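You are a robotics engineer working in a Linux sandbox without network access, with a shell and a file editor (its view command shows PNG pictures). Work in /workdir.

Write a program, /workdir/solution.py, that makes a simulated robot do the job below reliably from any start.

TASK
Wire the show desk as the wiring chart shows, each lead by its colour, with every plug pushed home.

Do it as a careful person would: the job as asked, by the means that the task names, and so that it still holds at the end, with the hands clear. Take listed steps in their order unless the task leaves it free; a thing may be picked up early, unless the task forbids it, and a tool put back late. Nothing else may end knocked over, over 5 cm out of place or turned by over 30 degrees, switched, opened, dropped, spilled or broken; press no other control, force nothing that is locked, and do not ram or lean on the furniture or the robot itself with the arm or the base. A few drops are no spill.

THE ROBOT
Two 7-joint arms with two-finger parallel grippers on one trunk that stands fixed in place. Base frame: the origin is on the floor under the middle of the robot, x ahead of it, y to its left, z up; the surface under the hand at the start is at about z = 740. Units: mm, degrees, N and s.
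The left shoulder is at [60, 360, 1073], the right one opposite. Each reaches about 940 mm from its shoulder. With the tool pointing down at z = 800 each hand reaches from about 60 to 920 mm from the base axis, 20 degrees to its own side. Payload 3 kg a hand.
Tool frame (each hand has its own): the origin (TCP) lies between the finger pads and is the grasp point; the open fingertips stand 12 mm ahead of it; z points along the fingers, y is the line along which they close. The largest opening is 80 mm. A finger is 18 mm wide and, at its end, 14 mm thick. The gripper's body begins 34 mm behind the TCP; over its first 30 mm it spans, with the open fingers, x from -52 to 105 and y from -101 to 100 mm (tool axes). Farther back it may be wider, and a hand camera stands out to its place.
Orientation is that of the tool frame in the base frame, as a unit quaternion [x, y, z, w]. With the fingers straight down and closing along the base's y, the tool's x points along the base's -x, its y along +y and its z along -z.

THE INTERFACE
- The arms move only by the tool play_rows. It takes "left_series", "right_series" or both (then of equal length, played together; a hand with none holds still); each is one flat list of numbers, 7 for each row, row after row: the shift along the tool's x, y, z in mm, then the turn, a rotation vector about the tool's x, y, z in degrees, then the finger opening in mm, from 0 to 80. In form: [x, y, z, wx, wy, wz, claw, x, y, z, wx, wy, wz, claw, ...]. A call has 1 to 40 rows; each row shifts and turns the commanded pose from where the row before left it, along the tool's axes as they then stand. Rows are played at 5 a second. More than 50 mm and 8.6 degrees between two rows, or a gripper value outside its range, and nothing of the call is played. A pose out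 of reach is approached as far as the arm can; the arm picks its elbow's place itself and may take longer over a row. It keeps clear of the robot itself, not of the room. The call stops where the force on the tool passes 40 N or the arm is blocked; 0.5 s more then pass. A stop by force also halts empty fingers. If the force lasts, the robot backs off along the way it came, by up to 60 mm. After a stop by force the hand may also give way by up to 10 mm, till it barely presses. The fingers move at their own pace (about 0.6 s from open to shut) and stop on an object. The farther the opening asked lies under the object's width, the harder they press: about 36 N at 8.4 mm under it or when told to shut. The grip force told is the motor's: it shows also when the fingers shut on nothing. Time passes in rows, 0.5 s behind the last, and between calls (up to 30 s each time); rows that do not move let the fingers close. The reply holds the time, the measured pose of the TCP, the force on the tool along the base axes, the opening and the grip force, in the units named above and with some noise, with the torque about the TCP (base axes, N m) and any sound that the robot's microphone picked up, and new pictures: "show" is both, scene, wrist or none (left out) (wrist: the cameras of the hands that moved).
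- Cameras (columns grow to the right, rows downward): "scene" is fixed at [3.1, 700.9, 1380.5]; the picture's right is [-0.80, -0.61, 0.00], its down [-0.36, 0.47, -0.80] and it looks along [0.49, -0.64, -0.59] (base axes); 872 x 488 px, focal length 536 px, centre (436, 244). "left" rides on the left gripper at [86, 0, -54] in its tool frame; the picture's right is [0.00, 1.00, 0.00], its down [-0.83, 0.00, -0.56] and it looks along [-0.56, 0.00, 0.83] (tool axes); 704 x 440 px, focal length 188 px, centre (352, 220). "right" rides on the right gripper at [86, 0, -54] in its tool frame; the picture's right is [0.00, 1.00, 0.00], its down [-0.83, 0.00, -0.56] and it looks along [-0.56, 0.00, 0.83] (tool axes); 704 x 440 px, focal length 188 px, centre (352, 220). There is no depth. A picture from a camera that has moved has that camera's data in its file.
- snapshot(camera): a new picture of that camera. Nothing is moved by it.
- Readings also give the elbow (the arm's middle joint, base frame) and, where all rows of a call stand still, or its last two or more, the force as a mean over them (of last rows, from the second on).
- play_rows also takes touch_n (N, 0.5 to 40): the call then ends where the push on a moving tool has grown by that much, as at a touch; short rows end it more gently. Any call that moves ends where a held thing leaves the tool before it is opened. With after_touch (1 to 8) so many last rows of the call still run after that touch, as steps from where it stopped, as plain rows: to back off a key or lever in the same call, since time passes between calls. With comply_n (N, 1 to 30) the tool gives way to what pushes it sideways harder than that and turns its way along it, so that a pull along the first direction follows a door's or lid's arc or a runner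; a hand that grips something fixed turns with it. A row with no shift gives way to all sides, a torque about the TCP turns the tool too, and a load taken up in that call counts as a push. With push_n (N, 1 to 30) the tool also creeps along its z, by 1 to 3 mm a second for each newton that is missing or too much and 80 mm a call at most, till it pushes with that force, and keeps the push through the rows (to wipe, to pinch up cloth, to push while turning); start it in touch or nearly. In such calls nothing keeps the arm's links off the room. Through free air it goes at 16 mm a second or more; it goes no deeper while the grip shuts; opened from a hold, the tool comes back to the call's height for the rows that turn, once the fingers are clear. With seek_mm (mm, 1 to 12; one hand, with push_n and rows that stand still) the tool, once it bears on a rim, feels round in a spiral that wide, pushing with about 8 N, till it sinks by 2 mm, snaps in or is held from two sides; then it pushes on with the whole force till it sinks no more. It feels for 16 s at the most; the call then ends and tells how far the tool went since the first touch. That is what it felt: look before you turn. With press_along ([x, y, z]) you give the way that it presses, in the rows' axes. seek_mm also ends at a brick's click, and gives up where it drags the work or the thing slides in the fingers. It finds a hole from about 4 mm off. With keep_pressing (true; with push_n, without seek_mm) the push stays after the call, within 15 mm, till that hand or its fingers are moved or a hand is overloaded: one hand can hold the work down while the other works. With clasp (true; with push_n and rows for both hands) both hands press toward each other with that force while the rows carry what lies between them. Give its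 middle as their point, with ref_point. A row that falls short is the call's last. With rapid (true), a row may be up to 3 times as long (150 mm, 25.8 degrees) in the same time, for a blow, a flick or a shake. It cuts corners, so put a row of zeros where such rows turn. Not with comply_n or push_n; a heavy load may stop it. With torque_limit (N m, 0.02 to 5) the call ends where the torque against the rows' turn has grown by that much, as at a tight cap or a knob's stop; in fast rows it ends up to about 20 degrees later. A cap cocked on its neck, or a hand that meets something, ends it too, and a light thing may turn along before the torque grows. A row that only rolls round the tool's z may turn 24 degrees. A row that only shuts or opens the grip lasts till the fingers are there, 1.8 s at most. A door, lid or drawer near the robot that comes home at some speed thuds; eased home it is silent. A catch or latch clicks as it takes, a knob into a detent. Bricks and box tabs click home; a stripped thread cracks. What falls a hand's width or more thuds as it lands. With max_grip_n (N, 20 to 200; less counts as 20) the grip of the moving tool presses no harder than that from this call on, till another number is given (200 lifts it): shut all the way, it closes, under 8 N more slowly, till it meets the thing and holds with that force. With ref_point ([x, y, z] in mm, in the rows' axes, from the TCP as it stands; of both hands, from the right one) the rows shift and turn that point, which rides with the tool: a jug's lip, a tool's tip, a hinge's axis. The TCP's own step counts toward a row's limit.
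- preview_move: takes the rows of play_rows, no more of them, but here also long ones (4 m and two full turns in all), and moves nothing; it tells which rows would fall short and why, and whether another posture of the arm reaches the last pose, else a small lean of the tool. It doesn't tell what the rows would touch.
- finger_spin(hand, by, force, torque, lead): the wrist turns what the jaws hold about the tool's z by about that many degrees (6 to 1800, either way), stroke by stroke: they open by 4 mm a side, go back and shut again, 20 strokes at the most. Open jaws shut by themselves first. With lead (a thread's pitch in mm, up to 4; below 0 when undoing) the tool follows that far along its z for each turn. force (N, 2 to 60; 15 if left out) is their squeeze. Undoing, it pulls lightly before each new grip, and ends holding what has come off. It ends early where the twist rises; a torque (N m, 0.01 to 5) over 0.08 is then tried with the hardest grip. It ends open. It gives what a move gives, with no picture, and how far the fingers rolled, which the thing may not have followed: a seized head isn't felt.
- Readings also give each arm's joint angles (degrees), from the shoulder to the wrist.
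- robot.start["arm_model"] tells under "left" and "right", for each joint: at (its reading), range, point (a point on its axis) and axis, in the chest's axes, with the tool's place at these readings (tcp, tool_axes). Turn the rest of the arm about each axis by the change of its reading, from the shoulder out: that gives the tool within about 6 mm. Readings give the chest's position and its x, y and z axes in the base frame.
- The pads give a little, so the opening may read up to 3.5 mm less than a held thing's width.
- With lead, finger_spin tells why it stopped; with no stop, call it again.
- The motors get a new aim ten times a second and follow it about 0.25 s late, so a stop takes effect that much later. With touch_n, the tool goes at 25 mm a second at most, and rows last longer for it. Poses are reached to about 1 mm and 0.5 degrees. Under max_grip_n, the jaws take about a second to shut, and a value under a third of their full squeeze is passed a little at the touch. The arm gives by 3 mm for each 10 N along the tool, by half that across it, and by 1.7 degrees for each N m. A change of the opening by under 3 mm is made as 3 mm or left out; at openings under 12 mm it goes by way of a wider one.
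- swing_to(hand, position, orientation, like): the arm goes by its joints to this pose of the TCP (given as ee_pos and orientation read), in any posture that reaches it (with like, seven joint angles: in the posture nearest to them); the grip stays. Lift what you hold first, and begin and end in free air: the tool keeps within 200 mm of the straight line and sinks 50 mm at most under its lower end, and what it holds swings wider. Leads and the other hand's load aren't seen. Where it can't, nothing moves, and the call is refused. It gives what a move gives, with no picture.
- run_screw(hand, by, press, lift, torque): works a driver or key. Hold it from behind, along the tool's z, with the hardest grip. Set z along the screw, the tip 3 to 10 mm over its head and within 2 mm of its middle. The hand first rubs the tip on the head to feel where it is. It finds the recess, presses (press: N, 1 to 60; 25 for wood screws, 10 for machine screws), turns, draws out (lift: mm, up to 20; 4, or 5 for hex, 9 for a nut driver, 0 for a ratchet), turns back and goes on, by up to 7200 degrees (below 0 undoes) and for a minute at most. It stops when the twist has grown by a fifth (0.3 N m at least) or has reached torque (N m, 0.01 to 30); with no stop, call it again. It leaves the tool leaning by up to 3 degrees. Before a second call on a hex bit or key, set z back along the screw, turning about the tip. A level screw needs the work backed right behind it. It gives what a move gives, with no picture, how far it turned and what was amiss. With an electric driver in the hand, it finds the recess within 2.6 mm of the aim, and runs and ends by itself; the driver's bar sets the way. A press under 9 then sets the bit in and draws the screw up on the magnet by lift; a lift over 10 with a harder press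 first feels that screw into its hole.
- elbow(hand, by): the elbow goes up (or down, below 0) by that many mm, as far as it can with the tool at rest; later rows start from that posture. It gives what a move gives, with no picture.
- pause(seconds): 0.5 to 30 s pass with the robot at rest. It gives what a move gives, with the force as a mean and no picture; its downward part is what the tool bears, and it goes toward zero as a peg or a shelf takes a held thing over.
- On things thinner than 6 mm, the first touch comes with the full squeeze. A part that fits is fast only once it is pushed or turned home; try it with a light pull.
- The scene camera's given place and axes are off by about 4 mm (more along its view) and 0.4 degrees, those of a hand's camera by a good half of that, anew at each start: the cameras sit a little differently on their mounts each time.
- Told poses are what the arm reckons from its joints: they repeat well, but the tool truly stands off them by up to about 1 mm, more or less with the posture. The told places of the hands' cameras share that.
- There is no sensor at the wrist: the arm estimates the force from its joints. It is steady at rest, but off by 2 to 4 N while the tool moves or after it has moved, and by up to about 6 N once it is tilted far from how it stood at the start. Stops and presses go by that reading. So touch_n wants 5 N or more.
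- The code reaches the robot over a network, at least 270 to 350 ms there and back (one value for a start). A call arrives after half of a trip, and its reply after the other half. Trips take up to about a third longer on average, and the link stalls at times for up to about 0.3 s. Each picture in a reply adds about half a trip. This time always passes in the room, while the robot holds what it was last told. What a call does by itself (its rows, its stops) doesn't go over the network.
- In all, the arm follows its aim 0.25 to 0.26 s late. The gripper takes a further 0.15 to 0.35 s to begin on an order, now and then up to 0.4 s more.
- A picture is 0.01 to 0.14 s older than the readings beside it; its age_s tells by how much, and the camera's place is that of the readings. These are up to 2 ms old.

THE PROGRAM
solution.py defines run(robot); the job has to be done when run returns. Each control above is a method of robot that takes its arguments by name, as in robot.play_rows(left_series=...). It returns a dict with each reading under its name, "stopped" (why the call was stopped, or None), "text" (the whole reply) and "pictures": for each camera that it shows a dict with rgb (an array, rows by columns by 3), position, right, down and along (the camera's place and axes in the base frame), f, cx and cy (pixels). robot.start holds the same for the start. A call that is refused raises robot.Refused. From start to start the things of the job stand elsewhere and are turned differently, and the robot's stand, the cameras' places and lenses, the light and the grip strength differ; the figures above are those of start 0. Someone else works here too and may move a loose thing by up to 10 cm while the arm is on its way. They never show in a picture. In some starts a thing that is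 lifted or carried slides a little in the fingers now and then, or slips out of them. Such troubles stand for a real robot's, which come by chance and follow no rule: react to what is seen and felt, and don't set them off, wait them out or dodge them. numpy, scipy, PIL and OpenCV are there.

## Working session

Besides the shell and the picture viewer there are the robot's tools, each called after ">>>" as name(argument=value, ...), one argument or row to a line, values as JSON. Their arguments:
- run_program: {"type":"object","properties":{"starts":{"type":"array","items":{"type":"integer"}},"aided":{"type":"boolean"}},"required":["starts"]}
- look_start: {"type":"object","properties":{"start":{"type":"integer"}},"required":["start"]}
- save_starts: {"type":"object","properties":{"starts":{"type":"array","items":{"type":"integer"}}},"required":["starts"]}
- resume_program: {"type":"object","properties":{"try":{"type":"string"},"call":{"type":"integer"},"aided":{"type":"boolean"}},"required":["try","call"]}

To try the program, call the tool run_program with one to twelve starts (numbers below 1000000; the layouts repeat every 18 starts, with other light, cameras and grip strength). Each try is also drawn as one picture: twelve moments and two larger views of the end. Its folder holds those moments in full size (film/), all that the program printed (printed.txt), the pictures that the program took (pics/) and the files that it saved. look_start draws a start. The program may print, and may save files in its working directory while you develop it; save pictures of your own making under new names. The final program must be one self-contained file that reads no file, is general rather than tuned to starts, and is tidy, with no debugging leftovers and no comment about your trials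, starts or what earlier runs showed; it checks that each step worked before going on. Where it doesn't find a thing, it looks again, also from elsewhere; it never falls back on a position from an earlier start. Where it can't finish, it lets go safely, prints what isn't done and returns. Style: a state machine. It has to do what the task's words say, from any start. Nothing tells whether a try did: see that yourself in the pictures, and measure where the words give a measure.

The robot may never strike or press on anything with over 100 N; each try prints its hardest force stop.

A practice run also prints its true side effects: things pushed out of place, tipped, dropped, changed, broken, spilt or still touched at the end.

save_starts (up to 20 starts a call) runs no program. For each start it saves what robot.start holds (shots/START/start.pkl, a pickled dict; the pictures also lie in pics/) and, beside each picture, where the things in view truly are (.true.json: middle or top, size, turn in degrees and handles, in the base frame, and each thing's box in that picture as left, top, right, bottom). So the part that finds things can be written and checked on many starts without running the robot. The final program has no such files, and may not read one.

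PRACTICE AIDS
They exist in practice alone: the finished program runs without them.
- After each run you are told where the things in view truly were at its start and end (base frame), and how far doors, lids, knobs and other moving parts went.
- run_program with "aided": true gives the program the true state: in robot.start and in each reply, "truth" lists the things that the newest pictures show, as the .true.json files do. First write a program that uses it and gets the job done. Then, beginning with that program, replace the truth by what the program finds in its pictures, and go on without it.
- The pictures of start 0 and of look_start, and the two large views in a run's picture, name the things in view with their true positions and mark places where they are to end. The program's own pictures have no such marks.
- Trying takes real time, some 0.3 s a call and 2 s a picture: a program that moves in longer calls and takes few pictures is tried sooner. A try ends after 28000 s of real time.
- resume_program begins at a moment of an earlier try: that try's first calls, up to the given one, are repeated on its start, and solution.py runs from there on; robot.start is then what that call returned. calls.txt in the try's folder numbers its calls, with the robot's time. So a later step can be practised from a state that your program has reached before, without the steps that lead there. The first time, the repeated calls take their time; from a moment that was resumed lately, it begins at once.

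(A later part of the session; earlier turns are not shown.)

```bash
cd /workdir && cat src/m_arm.py src/p_job.py
```

```text
# ---------------------------------------------------------------------------------- the arms

class Arm:
    """One arm: its last reading, the pose it was last told, and moves to poses in its frame."""

    def __init__(self, robot, name):
        self.robot, self.name = robot, name
        self.side = 1 if name == 'left' else -1
        self.frame = level(0, 0, TABLE_HEIGHT)      # the desk frame as this arm reckons it
        self.mount = np.zeros(6)                    # the error of its camera's mount
        self._note(robot.start)
        self.aim, self.grip = self.pose, min(self.gap, 80.0)

    def _note(self, reply):
        self.reply = reply
        self.pose = self.frame.inverse() @ Pose(np.array(reply[self.name + '_ee_pos'], float),
                                                Rotation.from_quat(reply[self.name + '_orientation']).as_matrix())
        self.gap = float(reply[self.name + '_finger_gap'])

    def shift_frame(self, origin):
        """Takes this pose as the origin of the desk frame from now on."""
        self.frame = self.frame @ origin
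        self.pose, self.aim = origin.inverse() @ self.pose, origin.inverse() @ self.aim

    def off_by(self, pose):
        """How far the tool stands from this pose, in mm and in degrees."""
        return (np.linalg.norm(pose.p - self.pose.p),
                np.degrees(Rotation.from_matrix(pose.R.T @ self.pose.R).magnitude()))

    def corrected(self, pose):
        """The aim that brings the tool to this nearby pose, given how far it stands off its aim now."""
        return pose.shifted(self.aim.p - self.pose.p)

    def play(self, rows, end, **options):
        """Plays rows that lead to the pose end; True if nothing stopped them."""
        series = {self.name + '_series': [float(x) for row in rows for x in row]}
        self._note(self.robot.play_rows(**series, **options))
        shift, angle = self.off_by(end)
        stopped = bool(self.reply['stopped'])
        self.aim = self.pose if stopped or shift > 2.5 or angle > 1.0 else end
        return not stopped

    def move(self, *poses, grip=None, step=40.0, rest=0, look=False, **options):
        """Goes through these poses in straight lines; True if nothing stopped it."""
        self.grip = self.grip if grip is None else float(np.clip(grip, 0, 80))
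        rows, ends, here = [], [], self.aim
        for pose in poses:
            spin = Rotation.from_matrix(here.R.T @ pose.R).as_rotvec(degrees=True)
            count = int(np.ceil(max(np.linalg.norm(pose.p - here.p) / step, np.linalg.norm(spin) / 7, 1)))
            shift = (pose.p - here.p) / count
            for _ in range(count):
                change = np.concatenate([shift @ here.R, spin / count])
                here = here.nudged(change)
                rows.append([*change, self.grip])
                ends.append(here)
        for _ in range(max(rest, int(look))):
            rows.append([0.0] * 6 + [self.grip])
            ends.append(here)
        for first in range(0, len(rows), 40):
            last = min(first + 40, len(rows))
            if look and last == len(rows):
                options['show'] = 'wrist'
            if not self.play(rows[first:last], ends[last - 1], **options):
                return False
        return True

    def feel(self, *poses, force=9.0, **options):
        """Goes slowly through these poses and stops at a touch; True if there was none."""
        return self.move(*poses, step=10.0, touch_n=force, **options)

    def view(self):
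        """The picture of this hand's camera as it stands now."""
        picture = (self.reply.get('pictures') or {}).get(self.name)
        if picture is None:
            picture = self.robot.snapshot(camera=self.name)['pictures'][self.name]
        return View(picture, self.frame, self.pose, self.gap, self.mount)

    def look(self, *poses, **options):
        self.move(*poses, look=True, **options)
        return self.view()

    def rise(self, z):
        """Goes straight up to at least this height."""
        if self.aim.p[2] < z:
            self.move(self.aim.at_height(z), step=20.0)

    def park(self):
        rest = self.frame.inverse() @ tool_at(420.0, 400.0 * self.side, TABLE_HEIGHT + 310)
        if self.off_by(rest)[0] > 10:
            self.move(self.aim.at_height(max(self.aim.p[2], 210.0)), rest)


# ---------------------------------------------------------------------------------- the job

HOVER_Z, CARRY_Z, TRAVEL_Z, SURVEY_Z = 63.0, 75.0, 140.0, 160.0     # heights of the TCP
MAX_TRIES = 8


class Job:
    """The state machine: each state is a method that returns the next one, or None at the end."""

    def __init__(self, robot):
        self.robot = robot
        self.arms = [Arm(robot, name) for name in ('left', 'right')]
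        self.arm = None             # the arm that is out over the desk
        self.chart = None
        self.ends = []
        self.cords = {}             # what each arm's last survey showed
        self.fresh = set()          # the arms whose survey is newer than the last handling
        self.searches = 0           # surveys in a row that missed a plug
        self.planner = None
        self.end = None             # the end in hand, with its grasp and where to lay it down
        self.grasp = self.spot = None
        self.held = None            # the pose of the held plug in the tool's frame
        self.pushes = 0

    def run(self):
        state = self.find_desk
        while state:
            try:
                state = state()
            except self.robot.Refused as refusal:
                print(f'A move was refused: {refusal}')
                state = {self.finish: None, self.give_up: self.finish}.get(state, self.give_up)
        if not self.ends:
            print('Not done: no lead is plugged in.')
        for end in self.ends:
            if not end.home:
                print(f'Not done: the {end.colour} plug is not home in the {end.name}.')

    def use(self, arm):
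        """Makes room for this arm."""
        if arm is not self.arm:
            self.arms[self.arms.index(arm) - 1].park()
            self.arm = arm
        return arm

    # ------------------------------------------------------------------ the desk and its chart

    def find_desk(self):
        row = find_row([arm.view() for arm in self.arms])
        for x in (420.0, 560.0):
            row = row or find_row([arm.look(tool_at(x, 220.0 * arm.side, 340.0)) for arm in self.arms])
        if row is None:
            print('The devices were not found.')
            return self.finish
        for arm in self.arms:
            arm.shift_frame(row)
        return self.find_chart

    def find_chart(self):
        for x, y, z, tilt in ((-90, 20, 340, 42), (-130, 60, 310, 40), (-130, -20, 380, 30), (-70, -40, 300, 45)):
            self.chart = read_chart(self.use(self.arms[y < 0]).look(tool_at(x, y, z, tilt=tilt), grip=80))
            if self.chart:
                return self.find_sockets
        print('The chart could not be read.')
        return self.finish

    def find_sockets(self):
        left, right = self.arms
        views = {left: [], right: []}
        for shift in (0, 25, -25):
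            found = {}
            for arm in (left, right):
                self.use(arm).move(tool_at(-110, 0, 210, tilt=15), grip=80)
                for y, yaw in ((20, 0), (110, 28), (130, -28), (290, -28), (340, 6), (310, 24)):
                    x, aside, _ = -105 * heading(yaw * arm.side)
                    views[arm].append(arm.look(tool_at(x, arm.side * y + aside + shift, 105, arm.side * yaw, 22)))
                found[arm] = measure_sockets(views[arm])
            if all(found.values()) and self.assign_sockets({arm: found[arm][2] for arm in found}):
                for arm, (mount, origin, _) in found.items():
                    arm.mount = mount
                    arm.shift_frame(origin)
                return self.survey
        print('The sockets were not found.')
        return self.finish

    def assign_sockets(self, found):
        """Makes the ends from the sockets that each arm saw; False unless they are all there."""
        left, right = self.arms
        ys = [*found[left], *(y for y in found[right] if y < found[left][-1] - 15)]
        if len(ys) != MIXER_PORTS + DEVICE_PORTS:
            return False
        first = int(np.argmin([np.ptp(np.diff(ys[k:k + MIXER_PORTS])) for k in range(DEVICE_PORTS + 1)]))
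        mixer, devices = ys[first:first + MIXER_PORTS], ys[:first] + ys[first + MIXER_PORTS:]
        if np.ptp(np.diff(mixer)) > 8:
            return False
        for colour, (on_mixer, on_device) in self.chart.items():
            arm = left if on_device < first else right
            pair = []
            for name, y in (('mixer', mixer[on_mixer]), ('device', devices[on_device])):
                own = min(found[arm], key=lambda other: abs(other - y))
                pair.append(End(colour, name, arm, own if abs(own - y) < 8 else y))
            pair[0].partner, pair[1].partner = pair[1], pair[0]
            self.ends += pair
        return True

    # ------------------------------------------------------------------ looking and choosing

    def survey(self):
        """Looks over this arm's half of the desk: which plugs are home, and where the rest lie."""
        arm = self.arm
        dx, dy = ((0, 0), (-30, 60), (-15, -60))[self.searches % 3]
        spots = [tool_at(x + dx, (y + dy) * arm.side, SURVEY_Z, tilt=-18) for x, y in ((-45, 70), (-150, 215), (-45, 360))]
        if arm.off_by(spots[0])[0] > arm.off_by(spots[-1])[0]:
            spots.reverse()
        arm.rise(CARRY_Z + 15)
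        views = [arm.look(spot, grip=80) for spot in spots]
        area = Area(arm.side)
        self.cords[arm] = Cords(views, area)
        ends = [end for end in self.ends if end.arm is arm]
        for end in ends:
            self.check_socket(views, end)
        for colour in COLOURS:
            empty = sorted((end for end in ends if end.colour == colour and not end.plug), key=lambda end: end.y)
            plugs = find_plugs(views, colour, area)[:len(empty)] if empty else []
            plugs.sort(key=lambda plug: plug.pose.p[1])
            if 0 < len(plugs) < len(empty):
                empty = [min(empty, key=lambda end: abs(end.y - plugs[0].pose.p[1]))]
            for end, plug in zip(empty, plugs):
                end.plug = plug
        if self.searches < 2 and any(not end.plug and end.tries < MAX_TRIES for end in ends):
            self.searches += 1
            return self.survey
        self.searches = 0
        self.fresh.add(arm)
        return self.choose

    @staticmethod
    def check_socket(views, end):
        """Notes whether this end's socket has its plug in it, and whether that is home."""
        end.plug = None
        if end.tries:
            plug = fit_plug(views, end.colour, end.seat, IN_SOCKET)
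            clear = plug.match > 0.7
            if body_share(views, plug) > 0.5 and (clear or end.home):
                end.plug = plug if clear else Plug(end.colour, end.seat)
        end.home = end.home and end.plug is not None and end.plug.pose.p[0] > end.seat.p[0] - 2.0

    def choose(self):
        todo = [end for end in self.ends if not end.home and end.tries < MAX_TRIES]
        stale = [arm for arm in self.arms if arm not in (self.cords if todo else self.fresh)]
        if stale:
            self.use(stale[0])
            return self.survey
        if not todo:
            return self.finish
        self.planner = Planner(self.ends, [end for end in todo if end.plug], self.cords)
        urgent = [end for end in todo if end.in_socket]
        if urgent or not self.planner.loose:
            end, self.spot = (urgent or todo)[0], None
        else:
            end, self.spot = self.planner.next_move(self.arm)
        if self.use(end.arm) not in self.fresh:
            return self.survey
        self.end, self.grasp = end, self.planner.grasps.get(end)
        end.tries += 1
        if self.grasp is None or end.missed:
            self.grasp = self.plan_rescue(end) or self.grasp
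        if self.grasp is None:
            return self.choose
        self.fresh.clear()
        return self.tug if self.grasp.path else self.pick

    def plan_rescue(self, end):
        """A tug for a plug that can't be gripped or, along its cord, for one that can't be seen."""
        cords, plug = self.cords[end.arm], end.plug
        if plug is None:
            path = cords.trace(end.partner.plug, CORD_LENGTH + 40) if end.partner.plug else []
            if len(path) < 20:
                return None
            plug = Plug(end.colour, path[-1].nudged([-BODY / 2, 0, KINDS[end.colour].height / 2, 0, 0, 0]))
        return plan_tug(plug, cords, self.planner.solids(end), end.partner.pose.p)

    # ------------------------------------------------------------------ handling

    def hover(self, **options):
        tool = self.grasp.tool
        return self.arm.move(tool.at_height(TRAVEL_Z), tool.at_height(max(HOVER_Z, tool.p[2] + 30)),
                             grip=self.grasp.gap, step=30.0, rest=2, **options)

    def close(self):
        """Feels down to the grasp and shuts the fingers; False if something was in their way."""
        arm, tool = self.arm, self.grasp.tool
        arm.feel(arm.corrected(tool))
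        if arm.pose.p[2] > tool.p[2] + 3.0:
            return False
        return arm.move(grip=0, rest=2)

    def tug(self):
        arm = self.arm
        self.end.missed = False
        if self.hover() and self.close() and 1.0 < arm.gap < 2 * CORD_RADIUS + 1.5:
            arm.feel(arm.aim.shifted([0, 0, 7.0]), *self.grasp.path, self.grasp.path[-1].shifted([0, 0, -5.0]))
        return self.let_go

    def pick(self):
        arm, end, plug = self.arm, self.end, self.end.plug
        if not self.hover(look=True):
            return self.survey
        seen = fit_plug([arm.view()], plug.colour, plug.pose, UNDER_HAND)
        if seen.match < 0.5 or np.linalg.norm(seen.pose.p - plug.pose.p) > 3.5:
            return self.survey
        end.missed = not self.close() or abs(arm.gap - (plug.kind.width - 1.1)) > 1.2
        if end.missed:
            return self.let_go
        ahead = (plug.pose.p - arm.pose.p) @ heading(plug.pose.yaw)
        fingers = level(*arm.pose.p[:2], plug.pose.p[2], facing(arm.pose))
        self.held = arm.pose.inverse() @ fingers.nudged([ahead, 0, 0, 0, -plug.pose.pitch, 0])
        self.pushes = 0
        return self.push if end.in_socket else self.lift

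    def holding(self):
        return self.arm.gap > KINDS[self.end.colour].width - 4

    def see_held(self):
        """Updates where the plug sits in the fingers; False unless it could go in like that."""
        arm, colour = self.arm, self.end.colour
        view = arm.view()
        pads = [arm.pose.out(box([-PAD - 1, PAD + 1], side * np.array([0, FINGER]) + side * arm.gap / 2, [-11, 13]))
                for side in (-1, 1)]
        view.open = ~view.stencil(*pads) if colour == 'black' else np.ones_like(view.open)
        plug = fit_plug([view], colour, arm.pose @ self.held, IN_HAND, 8.0)
        self.held = arm.pose.inverse() @ plug.pose
        home = self.tool_for(0.0)
        return self.holding() and plug.match > 0.7 and -5 < -home.pitch < 24 and hand_room(home, arm.gap) > 1

    def tool_for(self, standoff):
        """The tool's pose that holds the plug square before its socket, this far from home."""
        return self.end.seat.shifted([-standoff, 0, 0]) @ self.held.inverse()

    def standoff(self):
        return self.end.seat.p[0] - (self.arm.pose @ self.held).p[0]

    def lift(self):
        arm = self.arm
        arm.move(arm.aim.shifted(-8 * heading(facing(arm.aim))).at_height(CARRY_Z), step=15.0)
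        if not self.holding():
            return self.let_go
        return self.lay_down if self.spot else self.carry

    def carry(self):
        above = self.tool_for(KINDS[self.end.colour].tip + 6).at_height(CARRY_Z)
        return self.line_up if self.arm.move(above, step=20.0, look=True) and self.see_held() else self.lay_down

    def line_up(self):
        arm, tip = self.arm, KINDS[self.end.colour].tip
        if not (arm.feel(self.tool_for(tip + 6), force=12.0, look=True) and self.see_held()):
            return self.lay_down
        arm.move(arm.corrected(self.tool_for(tip + 3)), rest=1)
        return self.push

    def push(self):
        arm, end, tip = self.arm, self.end, KINDS[self.end.colour].tip
        self.pushes += 1
        arm.play([[0.0] * 7] * 10, arm.aim, push_n=30, seek_mm=2 + 2 * self.pushes, press_along=arm.pose.R[0].tolist())
        snapped = 'snap' in arm.reply['text']
        if not snapped and self.holding() and self.standoff() < tip - 3:
            arm.feel(arm.aim.shifted([self.standoff() + 7, 0, 0]), force=35.0)
            snapped = 'snap' in arm.reply['text']
        end.home = self.standoff() < (4.0 if snapped else 1.0)
        if end.home or not self.holding():
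            return self.let_go
        arm.move(arm.aim.shifted([self.standoff() - tip - 6, 0, 0]), step=8.0, look=True)
        return self.line_up if self.see_held() and self.pushes < 3 else self.lay_down

    def lay_down(self):
        arm, end = self.arm, self.end
        if self.holding():
            end.set_aside += self.spot is not None
            spots = [self.spot] if self.spot else self.planner.free_spots(end)
            tool = usual_grasp(Plug(end.colour, spots[0] if spots else level(-120, arm.pose.p[1], 0)))
            arm.rise(CARRY_Z)
            arm.move(tool.at_height(CARRY_Z), step=20.0)
            arm.feel(tool.at_height(max(tool.p[2], min(self.grasp.tool.p[2], tool.p[2] + 4)) + 0.5))
        return self.let_go

    def let_go(self):
        arm = self.arm
        if arm.grip == 0:
            arm.move(grip=max(arm.gap + 6, CORD_GAP), rest=2)
        arm.rise(CARRY_Z + 15)
        return self.survey

    def give_up(self):
        if self.arm and self.arm.grip == 0:
            self.spot = None
            self.lay_down()
            self.let_go()
        return self.finish

    def finish(self):
        for arm in self.arms:
            arm.park()
        return None


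def run(robot):
    Job(robot).run()
```

```bash
cd /workdir && cat dbg_job.py dbg_log.py build.sh dev.py sv.py cm.py; cat src/c_desk.py
```

```text
def _log(*a):
    with open('log.txt','a') as f: f.write(' '.join(str(x) for x in a)+'\n')
np.set_printoptions(precision=1,suppress=True,linewidth=200)
_play0=Arm.play
def _play(self,rows,end,**o):
    ok=_play0(self,rows,end,**o)
    extra=[l for l in self.reply['text'].split('\n') if l.startswith(('heard','the ','stopped')) ]
    extra=[e.replace('the commanded pose is now the measured one','').replace('tool went since the first touch','').replace('it sank and bears again, or is held from two sides','sank')[:130] for e in extra]
    if extra or 'push_n' in o: _log('     !',self.reply['time_s'],self.pose.p,'F',self.reply[self.name+'_force'],'gap',self.gap,extra)
    elif self.off_by(end)[0]>3 or self.off_by(end)[1]>2: _log('     ! short',self.reply['time_s'],self.pose.p,np.array(self.off_by(end)))
    return ok
Arm.play=_play
_fit0=fit_plug
def fit_plug(views,colour,guess,freedom,*a,**k):
    r=_fit0(views,colour,guess,freedom,*a,**k)
    d=guess.inverse()@r.pose
    if freedom is IN_HAND or freedom is UNDER_HAND:
        _log('     fit','hand' if freedom is IN_HAND else 'hover',d.p,Rotation.from_matrix(d.R).as_rotvec(degrees=True),'m %.2f'%r.match,'v',NV[0]-1)
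    if freedom is IN_SOCKET: SEAT.append(f'{colour[:3]}{d.p[0]:+.1f}/{r.match:.2f}/{body_share(views,r):.2f}')
    return r
SEAT=[]
def _nm(e): return ('K' if e.colour=='black' else e.colour[0].upper())+e.name[0]
def _run(self):
    state=self.find_desk; n=0
    while state:
        name=state.__name__; TAG[0]=name+(' '+_nm(self.end) if self.end else ''); t0=_time.process_time()
        state=state(); a=self.arm; n+=1
        s=f"{a.reply['time_s'] if a else 0} {name}"
        if name=='find_chart': s+=f' {self.chart}'
        if name=='find_sockets': s+=' '+' '.join(f'{x.frame.p} {x.frame.yaw:.2f} {x.mount}' for x in self.arms)+' '+' '.join(f'{_nm(e)}{e.y:.1f}' for e in self.ends)
        if name=='survey':
            s+=f' v{NV[0]-3} '+' '.join(f'{_nm(e)}'+('=' if e.home else f'({e.plug.pose.p[0]:.0f},{e.plug.pose.p[1]:.0f},{e.plug.pose.p[2]:.1f},{e.plug.pose.yaw:.0f},{e.plug.match:.2f})' if e.plug else '?') for e in self.ends if e.arm is a)+' | '+' '.join(SEAT); SEAT.clear()
        if name=='choose' and state in (self.pick,self.tug,self.choose):
            g=self.grasp; P=self.planner
            s+=f' {_nm(self.end)} try{self.end.tries}'+(f' ASIDE {self.spot.p}' if self.spot else '')
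            if g: s+=f' at {g.tool.p} yaw {facing(g.tool):.0f} tilt {-g.tool.pitch:.0f} gap {g.gap:.0f} cost {g.cost:.2f}'+(f' TUG to {g.path[-1].p}' if g.path else '')
            s+=' | '+' '.join(f'{_nm(e)}:'+(f'{x.cost:.1f}' if x else 'X') for e,x in P.grasps.items() if not x or x.cost>0)
        if name in ('pick','push','tug','lay_down'): s+=f' tcp {a.pose.p} yaw {facing(a.pose):.1f} tilt {-a.pose.pitch:.1f} gap {a.gap}'
        if name=='push': s+=f' standoff {self.standoff():.1f}'
        if name in ('survey','choose'): s+=f' cpu {_time.process_time()-t0:.1f}'
        if not (name in('lift','carry','line_up','let_go') and state.__name__ in ('carry','line_up','push','survey')): _log(s,'->',state.__name__ if state else None)
        if n>400: break
    left=[_nm(e) for e in self.ends if not e.home]
    _log('END',left); print('left:',left)
Job.run=_run

import json as _json, sys as _sys, time as _time
_view0=Arm.view
TAG=['']
def _view(self):
    v=_view0(self)
    cam=self.frame@v.told
    with open('views.jsonl','a') as f:
        f.write(_json.dumps(dict(hand=self.name,tag=TAG[0],t=self.reply['time_s'],cam=cam.p.tolist(),along=cam.R[:,2].tolist(),p=v.tool.p.tolist(),R=v.tool.R.tolist(),gap=v.gap,mount=list(map(float,self.mount)),
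            frame=[*self.frame.p.tolist(),self.frame.yaw],truth=[t for t in self.reply.get('truth',[]) if 'plug' in t['name']]))+'\n')
    NV[0]+=1
    return v
NV=[0]; NC=[0]
Arm.view=_view
#!/bin/bash
cd /workdir
cat src/[a-y]_*.py > solution.py
if [ "$1" != final ]; then cat dbg_log.py dbg_job.py $2 >> solution.py; fi
python3 -m py_compile solution.py && wc -l solution.py
import glob,os,pickle,json,sys,time
src=''.join(open(f).read() for f in sorted(glob.glob('/workdir/src/[a-y]_*.py')))
exec(compile(src,'src','exec'))
from PIL import Image
def start_views(s):
    d=pickle.load(open(f'/workdir/shots/{s}/start.pkl','rb'))
    F=level(0,0,740)
    return [View(d['pictures'][h],F,F.inverse()@Pose(np.array(d[h+'_ee_pos']),Rotation.from_quat(d[h+'_orientation']).as_matrix()),d[h+'_finger_gap'],np.zeros(6)) for h in ('left','right')]
CAMR=np.array([[0,1,0],[-0.8275,0,-0.5615],[-0.5615,0,0.8275]]).T
def file_view(png,gap=80,mount=np.zeros(6)):
    d=json.load(open(png[:-4]+'.json')); d['rgb']=np.array(Image.open(png).convert('RGB'))
    R=np.column_stack([d[k] for k in ('right','down','along')])@CAMR.T
    return View(d,Pose(np.array(d['position'])-R@CAMERA_IN_TOOL,R),gap,mount)
def u8(v): return np.ascontiguousarray(np.clip(v.rgb,0,255).astype(np.uint8))
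def poly(im,px,col=(255,0,255),closed=True,s=1):
    cv2.polylines(im,[np.round(((np.clip(px,-3000,3000)+.5)*s-.5)*16).astype(np.int32)],closed,col,1,cv2.LINE_AA,shift=4)
def sheet(ims,out,cols=3,rot=True,scale=1):
    ims=[np.ascontiguousarray(i[::-1,::-1]) if rot else i for i in ims]
    if scale!=1: ims=[cv2.resize(i,None,fx=scale,fy=scale,interpolation=cv2.INTER_AREA if scale<1 else cv2.INTER_CUBIC) for i in ims]
    h=max(i.shape[0] for i in ims);w=max(i.shape[1] for i in ims)
    M=np.zeros((h*((len(ims)+cols-1)//cols),w*min(cols,len(ims)),3),np.uint8)
    for k,i in enumerate(ims): M[(k//cols)*h:(k//cols)*h+i.shape[0],(k%cols)*w:(k%cols)*w+i.shape[1]]=i
    Image.fromarray(M).save(out)
def run_views(run):
    run=f'/workdir/runs/{run}'
    pics=[(f[:-5]+'.png',json.load(open(f))) for f in sorted(glob.glob(run+'/pics/*.json')) if 'true' not in f]
    out=[];k0=0
    for l in open(run+'/views.jsonl'):
        m=json.loads(l)
        c=[k for k,(f,j) in enumerate(pics) if m['hand'] in f and np.allclose(j['position'],m['cam'],atol=.06) and np.allclose(j['along'],m['along'],atol=3e-4)]
        c2=[k for k in c if k>=k0] or c[-1:]
        if not c2: out.append(m); continue
        k=c2[0]; k0=k+1
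        m['png']=pics[k][0]; m['json']=pics[k][1]; out.append(m)
    return out
def mview(m,mount=None):
    d=dict(m['json']); d['rgb']=np.array(Image.open(m['png']).convert('RGB'))
    return View(d,level(*m['frame']),Pose(np.array(m['p']),np.array(m['R'])),m['gap'],np.array(m['mount']) if mount is None else mount)
np.set_printoptions(precision=1,suppress=True,linewidth=200)
def draw_plug(im,v,pl,s=1,col=(255,0,255)):
    for P in (body_points(pl.kind),BOOT_POINTS,tip_points(pl.kind)): poly(im,v.outline(pl.pose.out(P)),col,s=s)
PAL=dict(yellow=(255,255,0),green=(0,200,0),red=(255,0,0),orange=(255,130,0),black=(0,0,0),blue=(0,80,255))
def paint_im(p):
    im=np.full(p.grey.shape+(3,),200,np.uint8)
    for c,m in p.masks.items(): im[m]=PAL[c]
    return im
def true_plug(t):
    c=t['name'].split()[0]; y=t['yaw']+90
    return Plug(c,Pose(np.array(t['centre'])+heading(y)*(t['size'][2]/2-KINDS[c].tip-14),turn('Z',y)))
def ortho(views,area,z=2.2,s=2):
    xs=np.arange(10,-330,-1./s);ys=np.arange(area.ys[-1],area.ys[0],-1./s)
    P=np.stack(np.broadcast_arrays(xs[:,None],ys,z),-1)
    best=np.zeros(P.shape[:2]+(3,),np.float32);bd=np.full(P.shape[:2],1e9)
    for v in views:
        d=np.hypot(*(P-v.camera.p)[...,:2].transpose(2,0,1))+1e4*~v.sees(P); k=d<bd
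        best[k]=v.sample(v.rgb,P)[k]; bd[k]=d[k]
    f=lambda p:np.stack([(ys[0]-np.asarray(p)[...,1])*s,(xs[0]-np.asarray(p)[...,0])*s],-1)
    return np.ascontiguousarray(np.clip(best*1.15,0,255).astype(np.uint8)),f
def cords_im(views,side,s=1.5):
    A=Area(side);C=Cords(views,A);im,f=ortho(views,A,s=s); im2=np.full_like(im,225)
    for c,P in C.points.items():
        for p,q in zip(P,f(P)):
            col=np.array(PAL[c],float); 
            if p[2]>8: col=col*.45+np.array([255,0,255])*.55 if c=='black' else col*.55
            cv2.rectangle(im2,(int(q[0])-1,int(q[1])-1),(int(q[0])+1,int(q[1])+1),col.tolist(),-1)
    return im,im2,C,f
# usage: sv.py run out idx... [-c cols -s scale]
import sys,argparse
from dev import *
a=argparse.ArgumentParser();a.add_argument('run');a.add_argument('out');a.add_argument('idx',nargs='+',type=int);a.add_argument('-c',type=int,default=3);a.add_argument('-s',type=float,default=1);a.add_argument('--crop',default=None)
a=a.parse_args()
V=run_views(a.run)
ims=[]
for i in a.idx:
    im=np.ascontiguousarray(u8(mview(V[i]))[::-1,::-1])
    if a.crop:
        l,t,r,b=map(int,a.crop.split(',')); im=np.ascontiguousarray(im[t:b,l:r])
    if a.s!=1: im=cv2.resize(im,None,fx=a.s,fy=a.s,interpolation=cv2.INTER_AREA if a.s<1 else cv2.INTER_CUBIC)
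    cv2.putText(im,f"{i} {V[i]['t']} {V[i]['tag']}",(3,12),0,0.42,(255,0,255),1,cv2.LINE_AA)
    ims.append(im)
sheet(ims,a.out,a.c,rot=False)
from dev import *
ims=[]
for a in sys.argv[2:]:
    run,i=a.split(':');i=int(i);V=run_views(run);views=[mview(m) for m in V[i:i+3]]
    im,im2,C,f=cords_im(views,1 if V[i]['hand']=='left' else -1,1.2); cv2.putText(im,a,(3,12),0,.45,(255,0,255),1); ims+=[im,im2]
sheet(ims,sys.argv[1],2,rot=False)

# ---------------------------------------------------------------------------------- the devices

def find_row(views):
    """The desk frame, from the long edge between the devices' dark tops and their light fronts.

    None where no such edge shows.
    """
    along, depth = np.arange(-600.0, 601.0, 4.0), np.arange(330.0, 900.0, 2.0)
    grid = np.stack(np.broadcast_arrays(depth[:, None], along, DEVICE_HEIGHT), axis=-1)
    logs = [np.where(view.open, np.log(view.grey + 8), np.nan) for view in views]
    best = (0.0, None, None, None)
    for yaw in np.arange(-30.0, 30.1, 1.0):
        points = grid @ turn('Z', yaw).T
        edge = np.zeros(grid.shape[:2])
        for view, log in zip(views, logs):
            light = view.sample(log, points, np.nan)
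            front = np.roll(light, 2, axis=0)
            top = np.maximum(np.roll(light, -2, axis=0), np.roll(light, -4, axis=0))
            edge = np.maximum(edge, np.clip(np.nan_to_num(front - top) / 0.6, 0, 1) ** 2)
        score = edge[5:-5].sum(axis=1)
        k = int(score.argmax()) + 5
        if score.max() > best[0]:
            best = (score.max(), yaw, depth[k], edge[k - 2:k + 3].max(axis=0))
    score, yaw, front, edge = best
    if score < 70:
        return None
    runs, _ = ndimage.label(ndimage.binary_closing(ndimage.binary_opening(edge > 0.3, [1] * 4), [1] * 25))
    span = along[runs == np.bincount(runs[runs > 0]).argmax()]
    return level(0, 0, 0, yaw) @ level(front, (span[0] + span[-1]) / 2, 0)


def socket_marks(view):
    """The pixels at the middles of the dark sockets that this view shows on the light panels."""
    cell = 0.5
    along = view.camera.p[1] + np.arange(230.0, -230.0, -cell)
    height = SOCKET_HEIGHT + np.arange(24.0, -24.0, -cell)
    points = np.stack(np.broadcast_arrays(0.0, along, height[:, None]), axis=-1)
    light = cv2.GaussianBlur(view.sample(view.grey, points), (0, 0), 1.0)
    seen = view.sees(points)
    panel = np.minimum(*(cv2.morphologyEx(light, cv2.MORPH_CLOSE, np.ones(size, np.uint8))
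                         for size in ((29, 41), (1, 45))))
    dark = 1 - light / np.maximum(panel, 1)
    blobs, _ = ndimage.label(ndimage.binary_opening(dark > 0.25, disc(7)))
    marks = []
    for k, (rows, cols) in enumerate(ndimage.find_objects(blobs), 1):
        blob = blobs == k
        tall, wide = (rows.stop - rows.start) * cell, (cols.stop - cols.start) * cell
        if not (4 <= tall <= 14 and 5 <= wide <= 20 and blob[rows, cols].mean() > 0.65):
            continue
        near = ndimage.binary_dilation(blob, iterations=4)
        ring = ndimage.binary_dilation(near, iterations=5) & ~near
        if not seen[ring].all() or np.percentile(light[ring], 5) < 0.72 * np.median(light[ring]):
            continue
        weight = np.clip(dark / np.median(dark[blob]) - 0.25, 0, 0.5) * near
        middle = np.tensordot(weight, points, 2) / weight.sum()
        if abs(middle[2] - SOCKET_HEIGHT) < 13:
            marks.append(view.project(middle))
    return marks


def measure_sockets(views):
    """Fits one camera's mount error and the line of sockets to views from several sides.

    Returns the mount error, the corrected desk frame and the sockets' y from left to right, or None.
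    """
    mount = np.zeros(6)
    for _ in range(2):
        marks = []
        for view in views:
            view.camera = view.told.nudged(mount)
            marks += [(view.on_panel(pixel)[1], view, pixel) for pixel in socket_marks(view)]
        marks.sort(key=lambda mark: -mark[0])
        cuts = np.flatnonzero(np.diff([mark[0] for mark in marks]) < -14) + 1
        groups = [[marks[k] for k in group] for group in np.split(np.arange(len(marks)), cuts) if len(group) >= 2]
        if len(groups) < 5:
            return None

        def errors(x):
            cameras = {view: view.told.nudged(x[:6]) for view in views}
            points = level(x[6], 0, 0, x[7]).out(box([0], x[8:], [SOCKET_HEIGHT]))
            misses = [(view.project(point, cameras[view]) - pixel) / 0.4
                      for point, group in zip(points, groups) for _, view, pixel in group]
            return np.concatenate([*misses, x[:3] / 5.0, x[3:6] / 0.3])

        first = [*mount, 0.0, 0.0, *(np.median([mark[0] for mark in group]) for group in groups)]
        fit = least_squares(errors, first, loss='soft_l1')
        mount = fit.x[:6]
    if np.median(np.abs(fit.fun[:-6])) > 2.0:
        return None
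    return mount, level(fit.x[6], 0, 0, fit.x[7]), fit.x[8:]


def read_chart(view):
    """For each colour, the number of its port on the mixer and on the devices, from the left.

    None unless the whole chart shows.
    """
    along, rise = np.arange(340.0, -340.0, -1.0), np.arange(340.0, 0.0, -1.0)[:, None]
    easel = np.stack(np.broadcast_arrays(110 + 0.5 * rise, along, DEVICE_HEIGHT + 0.87 * rise), axis=-1)
    paint = Paint(view.sample(view.rgb, easel), view.sees(easel), 41)
    ends = []
    for colour in HUE_BANDS:
        parts, _ = ndimage.label(paint.masks[colour])
        strokes = []
        for k, (rows, _) in enumerate(ndimage.find_objects(parts), 1):
            part, tall = parts == k, rows.stop - rows.start
            if tall > 40 and part.sum() < 20 * tall:
                strokes.append([(np.flatnonzero(part[row]).mean(), row) for row in (rows.start, rows.stop - 1)])
        ends += sorted(strokes, key=lambda stroke: stroke[0][1] - stroke[1][1])[:1]
    if len(ends) < 3:
        return None
    upper, lower = np.transpose(ends, (1, 0, 2))
    mixer, devices = read_ports(paint, upper, 1, MIXER_PORTS), read_ports(paint, lower, -1, DEVICE_PORTS)
    return mixer and devices and {colour: (mixer[colour], devices[colour]) for colour in COLOURS}


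def read_ports(paint, ends, inward, count):
    """The number of the port at which each colour's line ends, along one row of the chart's ports."""
    ink = paint.rgb.min(axis=2)
    slope = np.median([(a[1] - b[1]) / (a[0] - b[0] + 1e-6) for a, b in itertools.combinations(ends, 2)])
    cols = np.arange(ink.shape[1], dtype=float)
    rows = slope * cols + np.median(ends[:, 1] - slope * ends[:, 0])
    light = np.min([pixel_values(ink, np.column_stack([cols, rows - inward * d])) for d in (0, 2)], axis=0)
    left, right = int(ends[:, 0].min()), int(ends[:, 0].max())
    runs, _ = ndimage.label(light < 0.6 * np.median(light[left:right + 1]))
    width = np.median(np.bincount(runs)[runs[ends[:, 0].astype(int)]])
    ports = [(run.start + run.stop) // 2 for run, in ndimage.find_objects(runs)
             if 0.7 * width < run.stop - run.start < 1.4 * width and left - 8 * width < run.start < right + 8 * width]
    found = []
    for number, col in enumerate(ports):
        first, last = sorted(int(rows[col] + inward * width * d) for d in (0.65, 1.1))
        stub = np.s_[first:last + 1, max(col - 5, 0):col + 6]
        share = {colour: paint.masks[colour][stub].mean() for colour in COLOURS}
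        colour = max(share, key=share.get)
        if share[colour] > 0.2:
            found.append((colour, number))
    return dict(found) if len(ports) == count and len(found) == len(dict(found)) == len(COLOURS) else None
```

```bash
cd /workdir && ls runs; wc runs/006_start*/log.txt; ls runs/006_start14 | head -20; head -c 3000 runs/006_start14/log.txt
```

```text
002_start0
003_start0
004_start0
004_start10
004_start13
004_start6
004_start7
004_start8
005_start0
005_start4
005_start8
006_start0
006_start14
006_start4
006_start8
  167  2764 16219 runs/006_start0/log.txt
  223  3450 20738 runs/006_start14/log.txt
  235  3614 21832 runs/006_start4/log.txt
  145  2440 14913 runs/006_start8/log.txt
  770 12268 73702 total
calls.txt
film
film.png
log.txt
pics
printed.txt
solution.py
views.jsonl
0 find_desk -> find_chart
5.1 find_chart {'yellow': (1, 0), 'green': (2, 1), 'red': (3, 2), 'orange': (4, 3), 'black': (5, 4), 'blue': (7, 5)} -> find_sockets
41.2 find_sockets [ 644.2 -138.   740. ] -0.14 [ 0.6  0.7 -5.1 -0.  -0.1  0.2] [ 645.1 -138.   740. ] -0.16 [-3.8  0.1  3.1 -0.  -0.  -0.1] Ym128.2 Yd385.2 Gm90.3 Gd339.2 Rm52.4 Rd248.1 Om13.9 Od-177.7 Km-24.2 Kd-267.4 Bm-100.6 Bd-357.3 -> survey
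48.8 survey v15 Om(-91,-174,6.6,-3,1.00) Od(-94,-234,6.8,-3,0.99) Km(-103,-14,6.7,4,1.00) Kd(-99,-74,6.9,4,1.00) Bm(-176,-254,7.4,-34,0.92) Bd(-208,-305,6.9,-34,0.94) |  cpu 1.9 -> choose
24.6 choose cpu 0.0 -> survey
61.3 survey v18 Ym(-46,176,6.8,39,1.00) Yd(-83,223,6.7,37,0.99) Gm(-93,279,7.2,5,1.00) Gd(-98,339,6.8,5,1.00) Rm(-100,55,7.9,-8,1.00) Rd(-94,113,7.8,-1,1.00) |  cpu 2.3 -> choose
61.3 choose Rm try1 at [-103.4   55.2   14.3] yaw -8 tilt 8 gap 24 cost 0.00 | Ym:0.5 Gm:0.3 Gd:0.3 Rd:X Om:0.3 Bm:0.3 cpu 0.2 -> pick
     fit hover [ 0.5 -0.1  0. ] [ 0.1 -0.3  0.3] m 1.00 v 21
71.4 pick tcp [-102.7   55.1   14.7] yaw -7.7 tilt 8.1 gap 13.8 -> lift
     fit hand [-0.3  0.1  0.1] [0.1 2.6 0.4] m 1.00 v 22
     fit hand [-0.1 -0.   0.2] [-0.  -1.3  0.4] m 0.95 v 23
     ! 88.9 [-9.  52.2 38.2] F [0.1, -0.7, 0.4] gap 14.1 ['the left : [26.3, -0.6, 0.5]', 'heard: snap', 'stopped in row 10 (left hand): sank; ']
88.9 push tcp [-9.  52.2 38.2] yaw 0.1 tilt 4.1 gap 14.1 standoff -6.6 -> let_go
98.7 survey v24 Ym(-46,176,6.8,39,0.99) Yd(-83,224,6.6,38,1.00) Gm(-93,279,7.2,5,1.00) Gd(-98,339,6.9,5,1.00) Rm= Rd(-71,134,7.8,8,1.00) | red+0.5/1.00/1.00 cpu 1.9 -> choose
53.6 choose cpu 0.2 -> survey
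110.4 survey v27 Om(-91,-175,6.7,-3,0.99) Od(-94,-234,7.0,-3,0.97) Km(-103,-15,6.6,4,1.00) Kd(-99,-75,6.8,4,1.00) Bm(-176,-254,7.9,-34,0.90) Bd(-208,-305,7.5,-34,0.92) |  cpu 1.9 -> choose
110.4 choose Od try1 at [ -97.  -234.2   14.7] yaw -3 tilt 8 gap 26 cost 0.00 | Ym:X Gm:0.3 Gd:0.3 Rd:X Om:0.3 Bm:0.3 cpu 0.2 -> pick
     fit hover [-1.2  0.4 -0.1] [-0.6  0.5  0.5] m 1.00 v 30
120.4 pick tcp [ -96.6 -233.9   14.8] yaw -2.9 tilt 7.9 gap 16.2 -> lift
     fit hand [ 0.1 -0.1 -0.9] [-0.   0.4  0.2] m 0.90 v 31
     fit hand [-0.3 -0.1 -0.1] [-0.3 -0.3 -0. ] m 0.92 v 32
     ! 134.4 [ -16.6 -176.8   41.3] F [-1.6, 1.9, -1.8] gap 16.2 ['the right : [7.1, -0.2, 0.6]', 'heard: snap', 'stopped in row 10 (right hand): sank; ']
134.4 push tcp [ -16.6 -176.8   41.3] yaw 0.1 tilt 7.9 gap 16.2 standoff 0.1 -> let_go
144.4 survey v33 Om(-47,-164,7.0,-17,0.85) Od= Km(-103,-14,6.4,4,1.00) Kd(-99,-74,6.6,4,1.00) Bm(-177,-254,7.5,-31,0.93) Bd(-208,-305,7.3,-34,0.94) | ora-0.1/1.00/1.00 cpu 1.6 -> choose
144.4 choose Km try1 at [-106.3  -14.5   14.3] yaw 4 tilt 8 gap 22 cost 0.00 | Ym:X Gm:0.3 Gd:0.3 Rd:X cpu 0.2 -> pick
     fit hover [ 0.4  0.2 -0. ] [ 0.  -0.1  0.6] m 0.98 v 36
155.3 pick tcp [-106.2  -14.6   14.4] yaw 3.7 tilt 8.1 gap 11.7 -> lift
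     fit hand [-0.1  0.1  2.6] [  0.  -14.6   0.4] m 0.89 v 37
159.2 carry -> lay_down
164.6 lay_down tcp [-101.8  -14.4   
```

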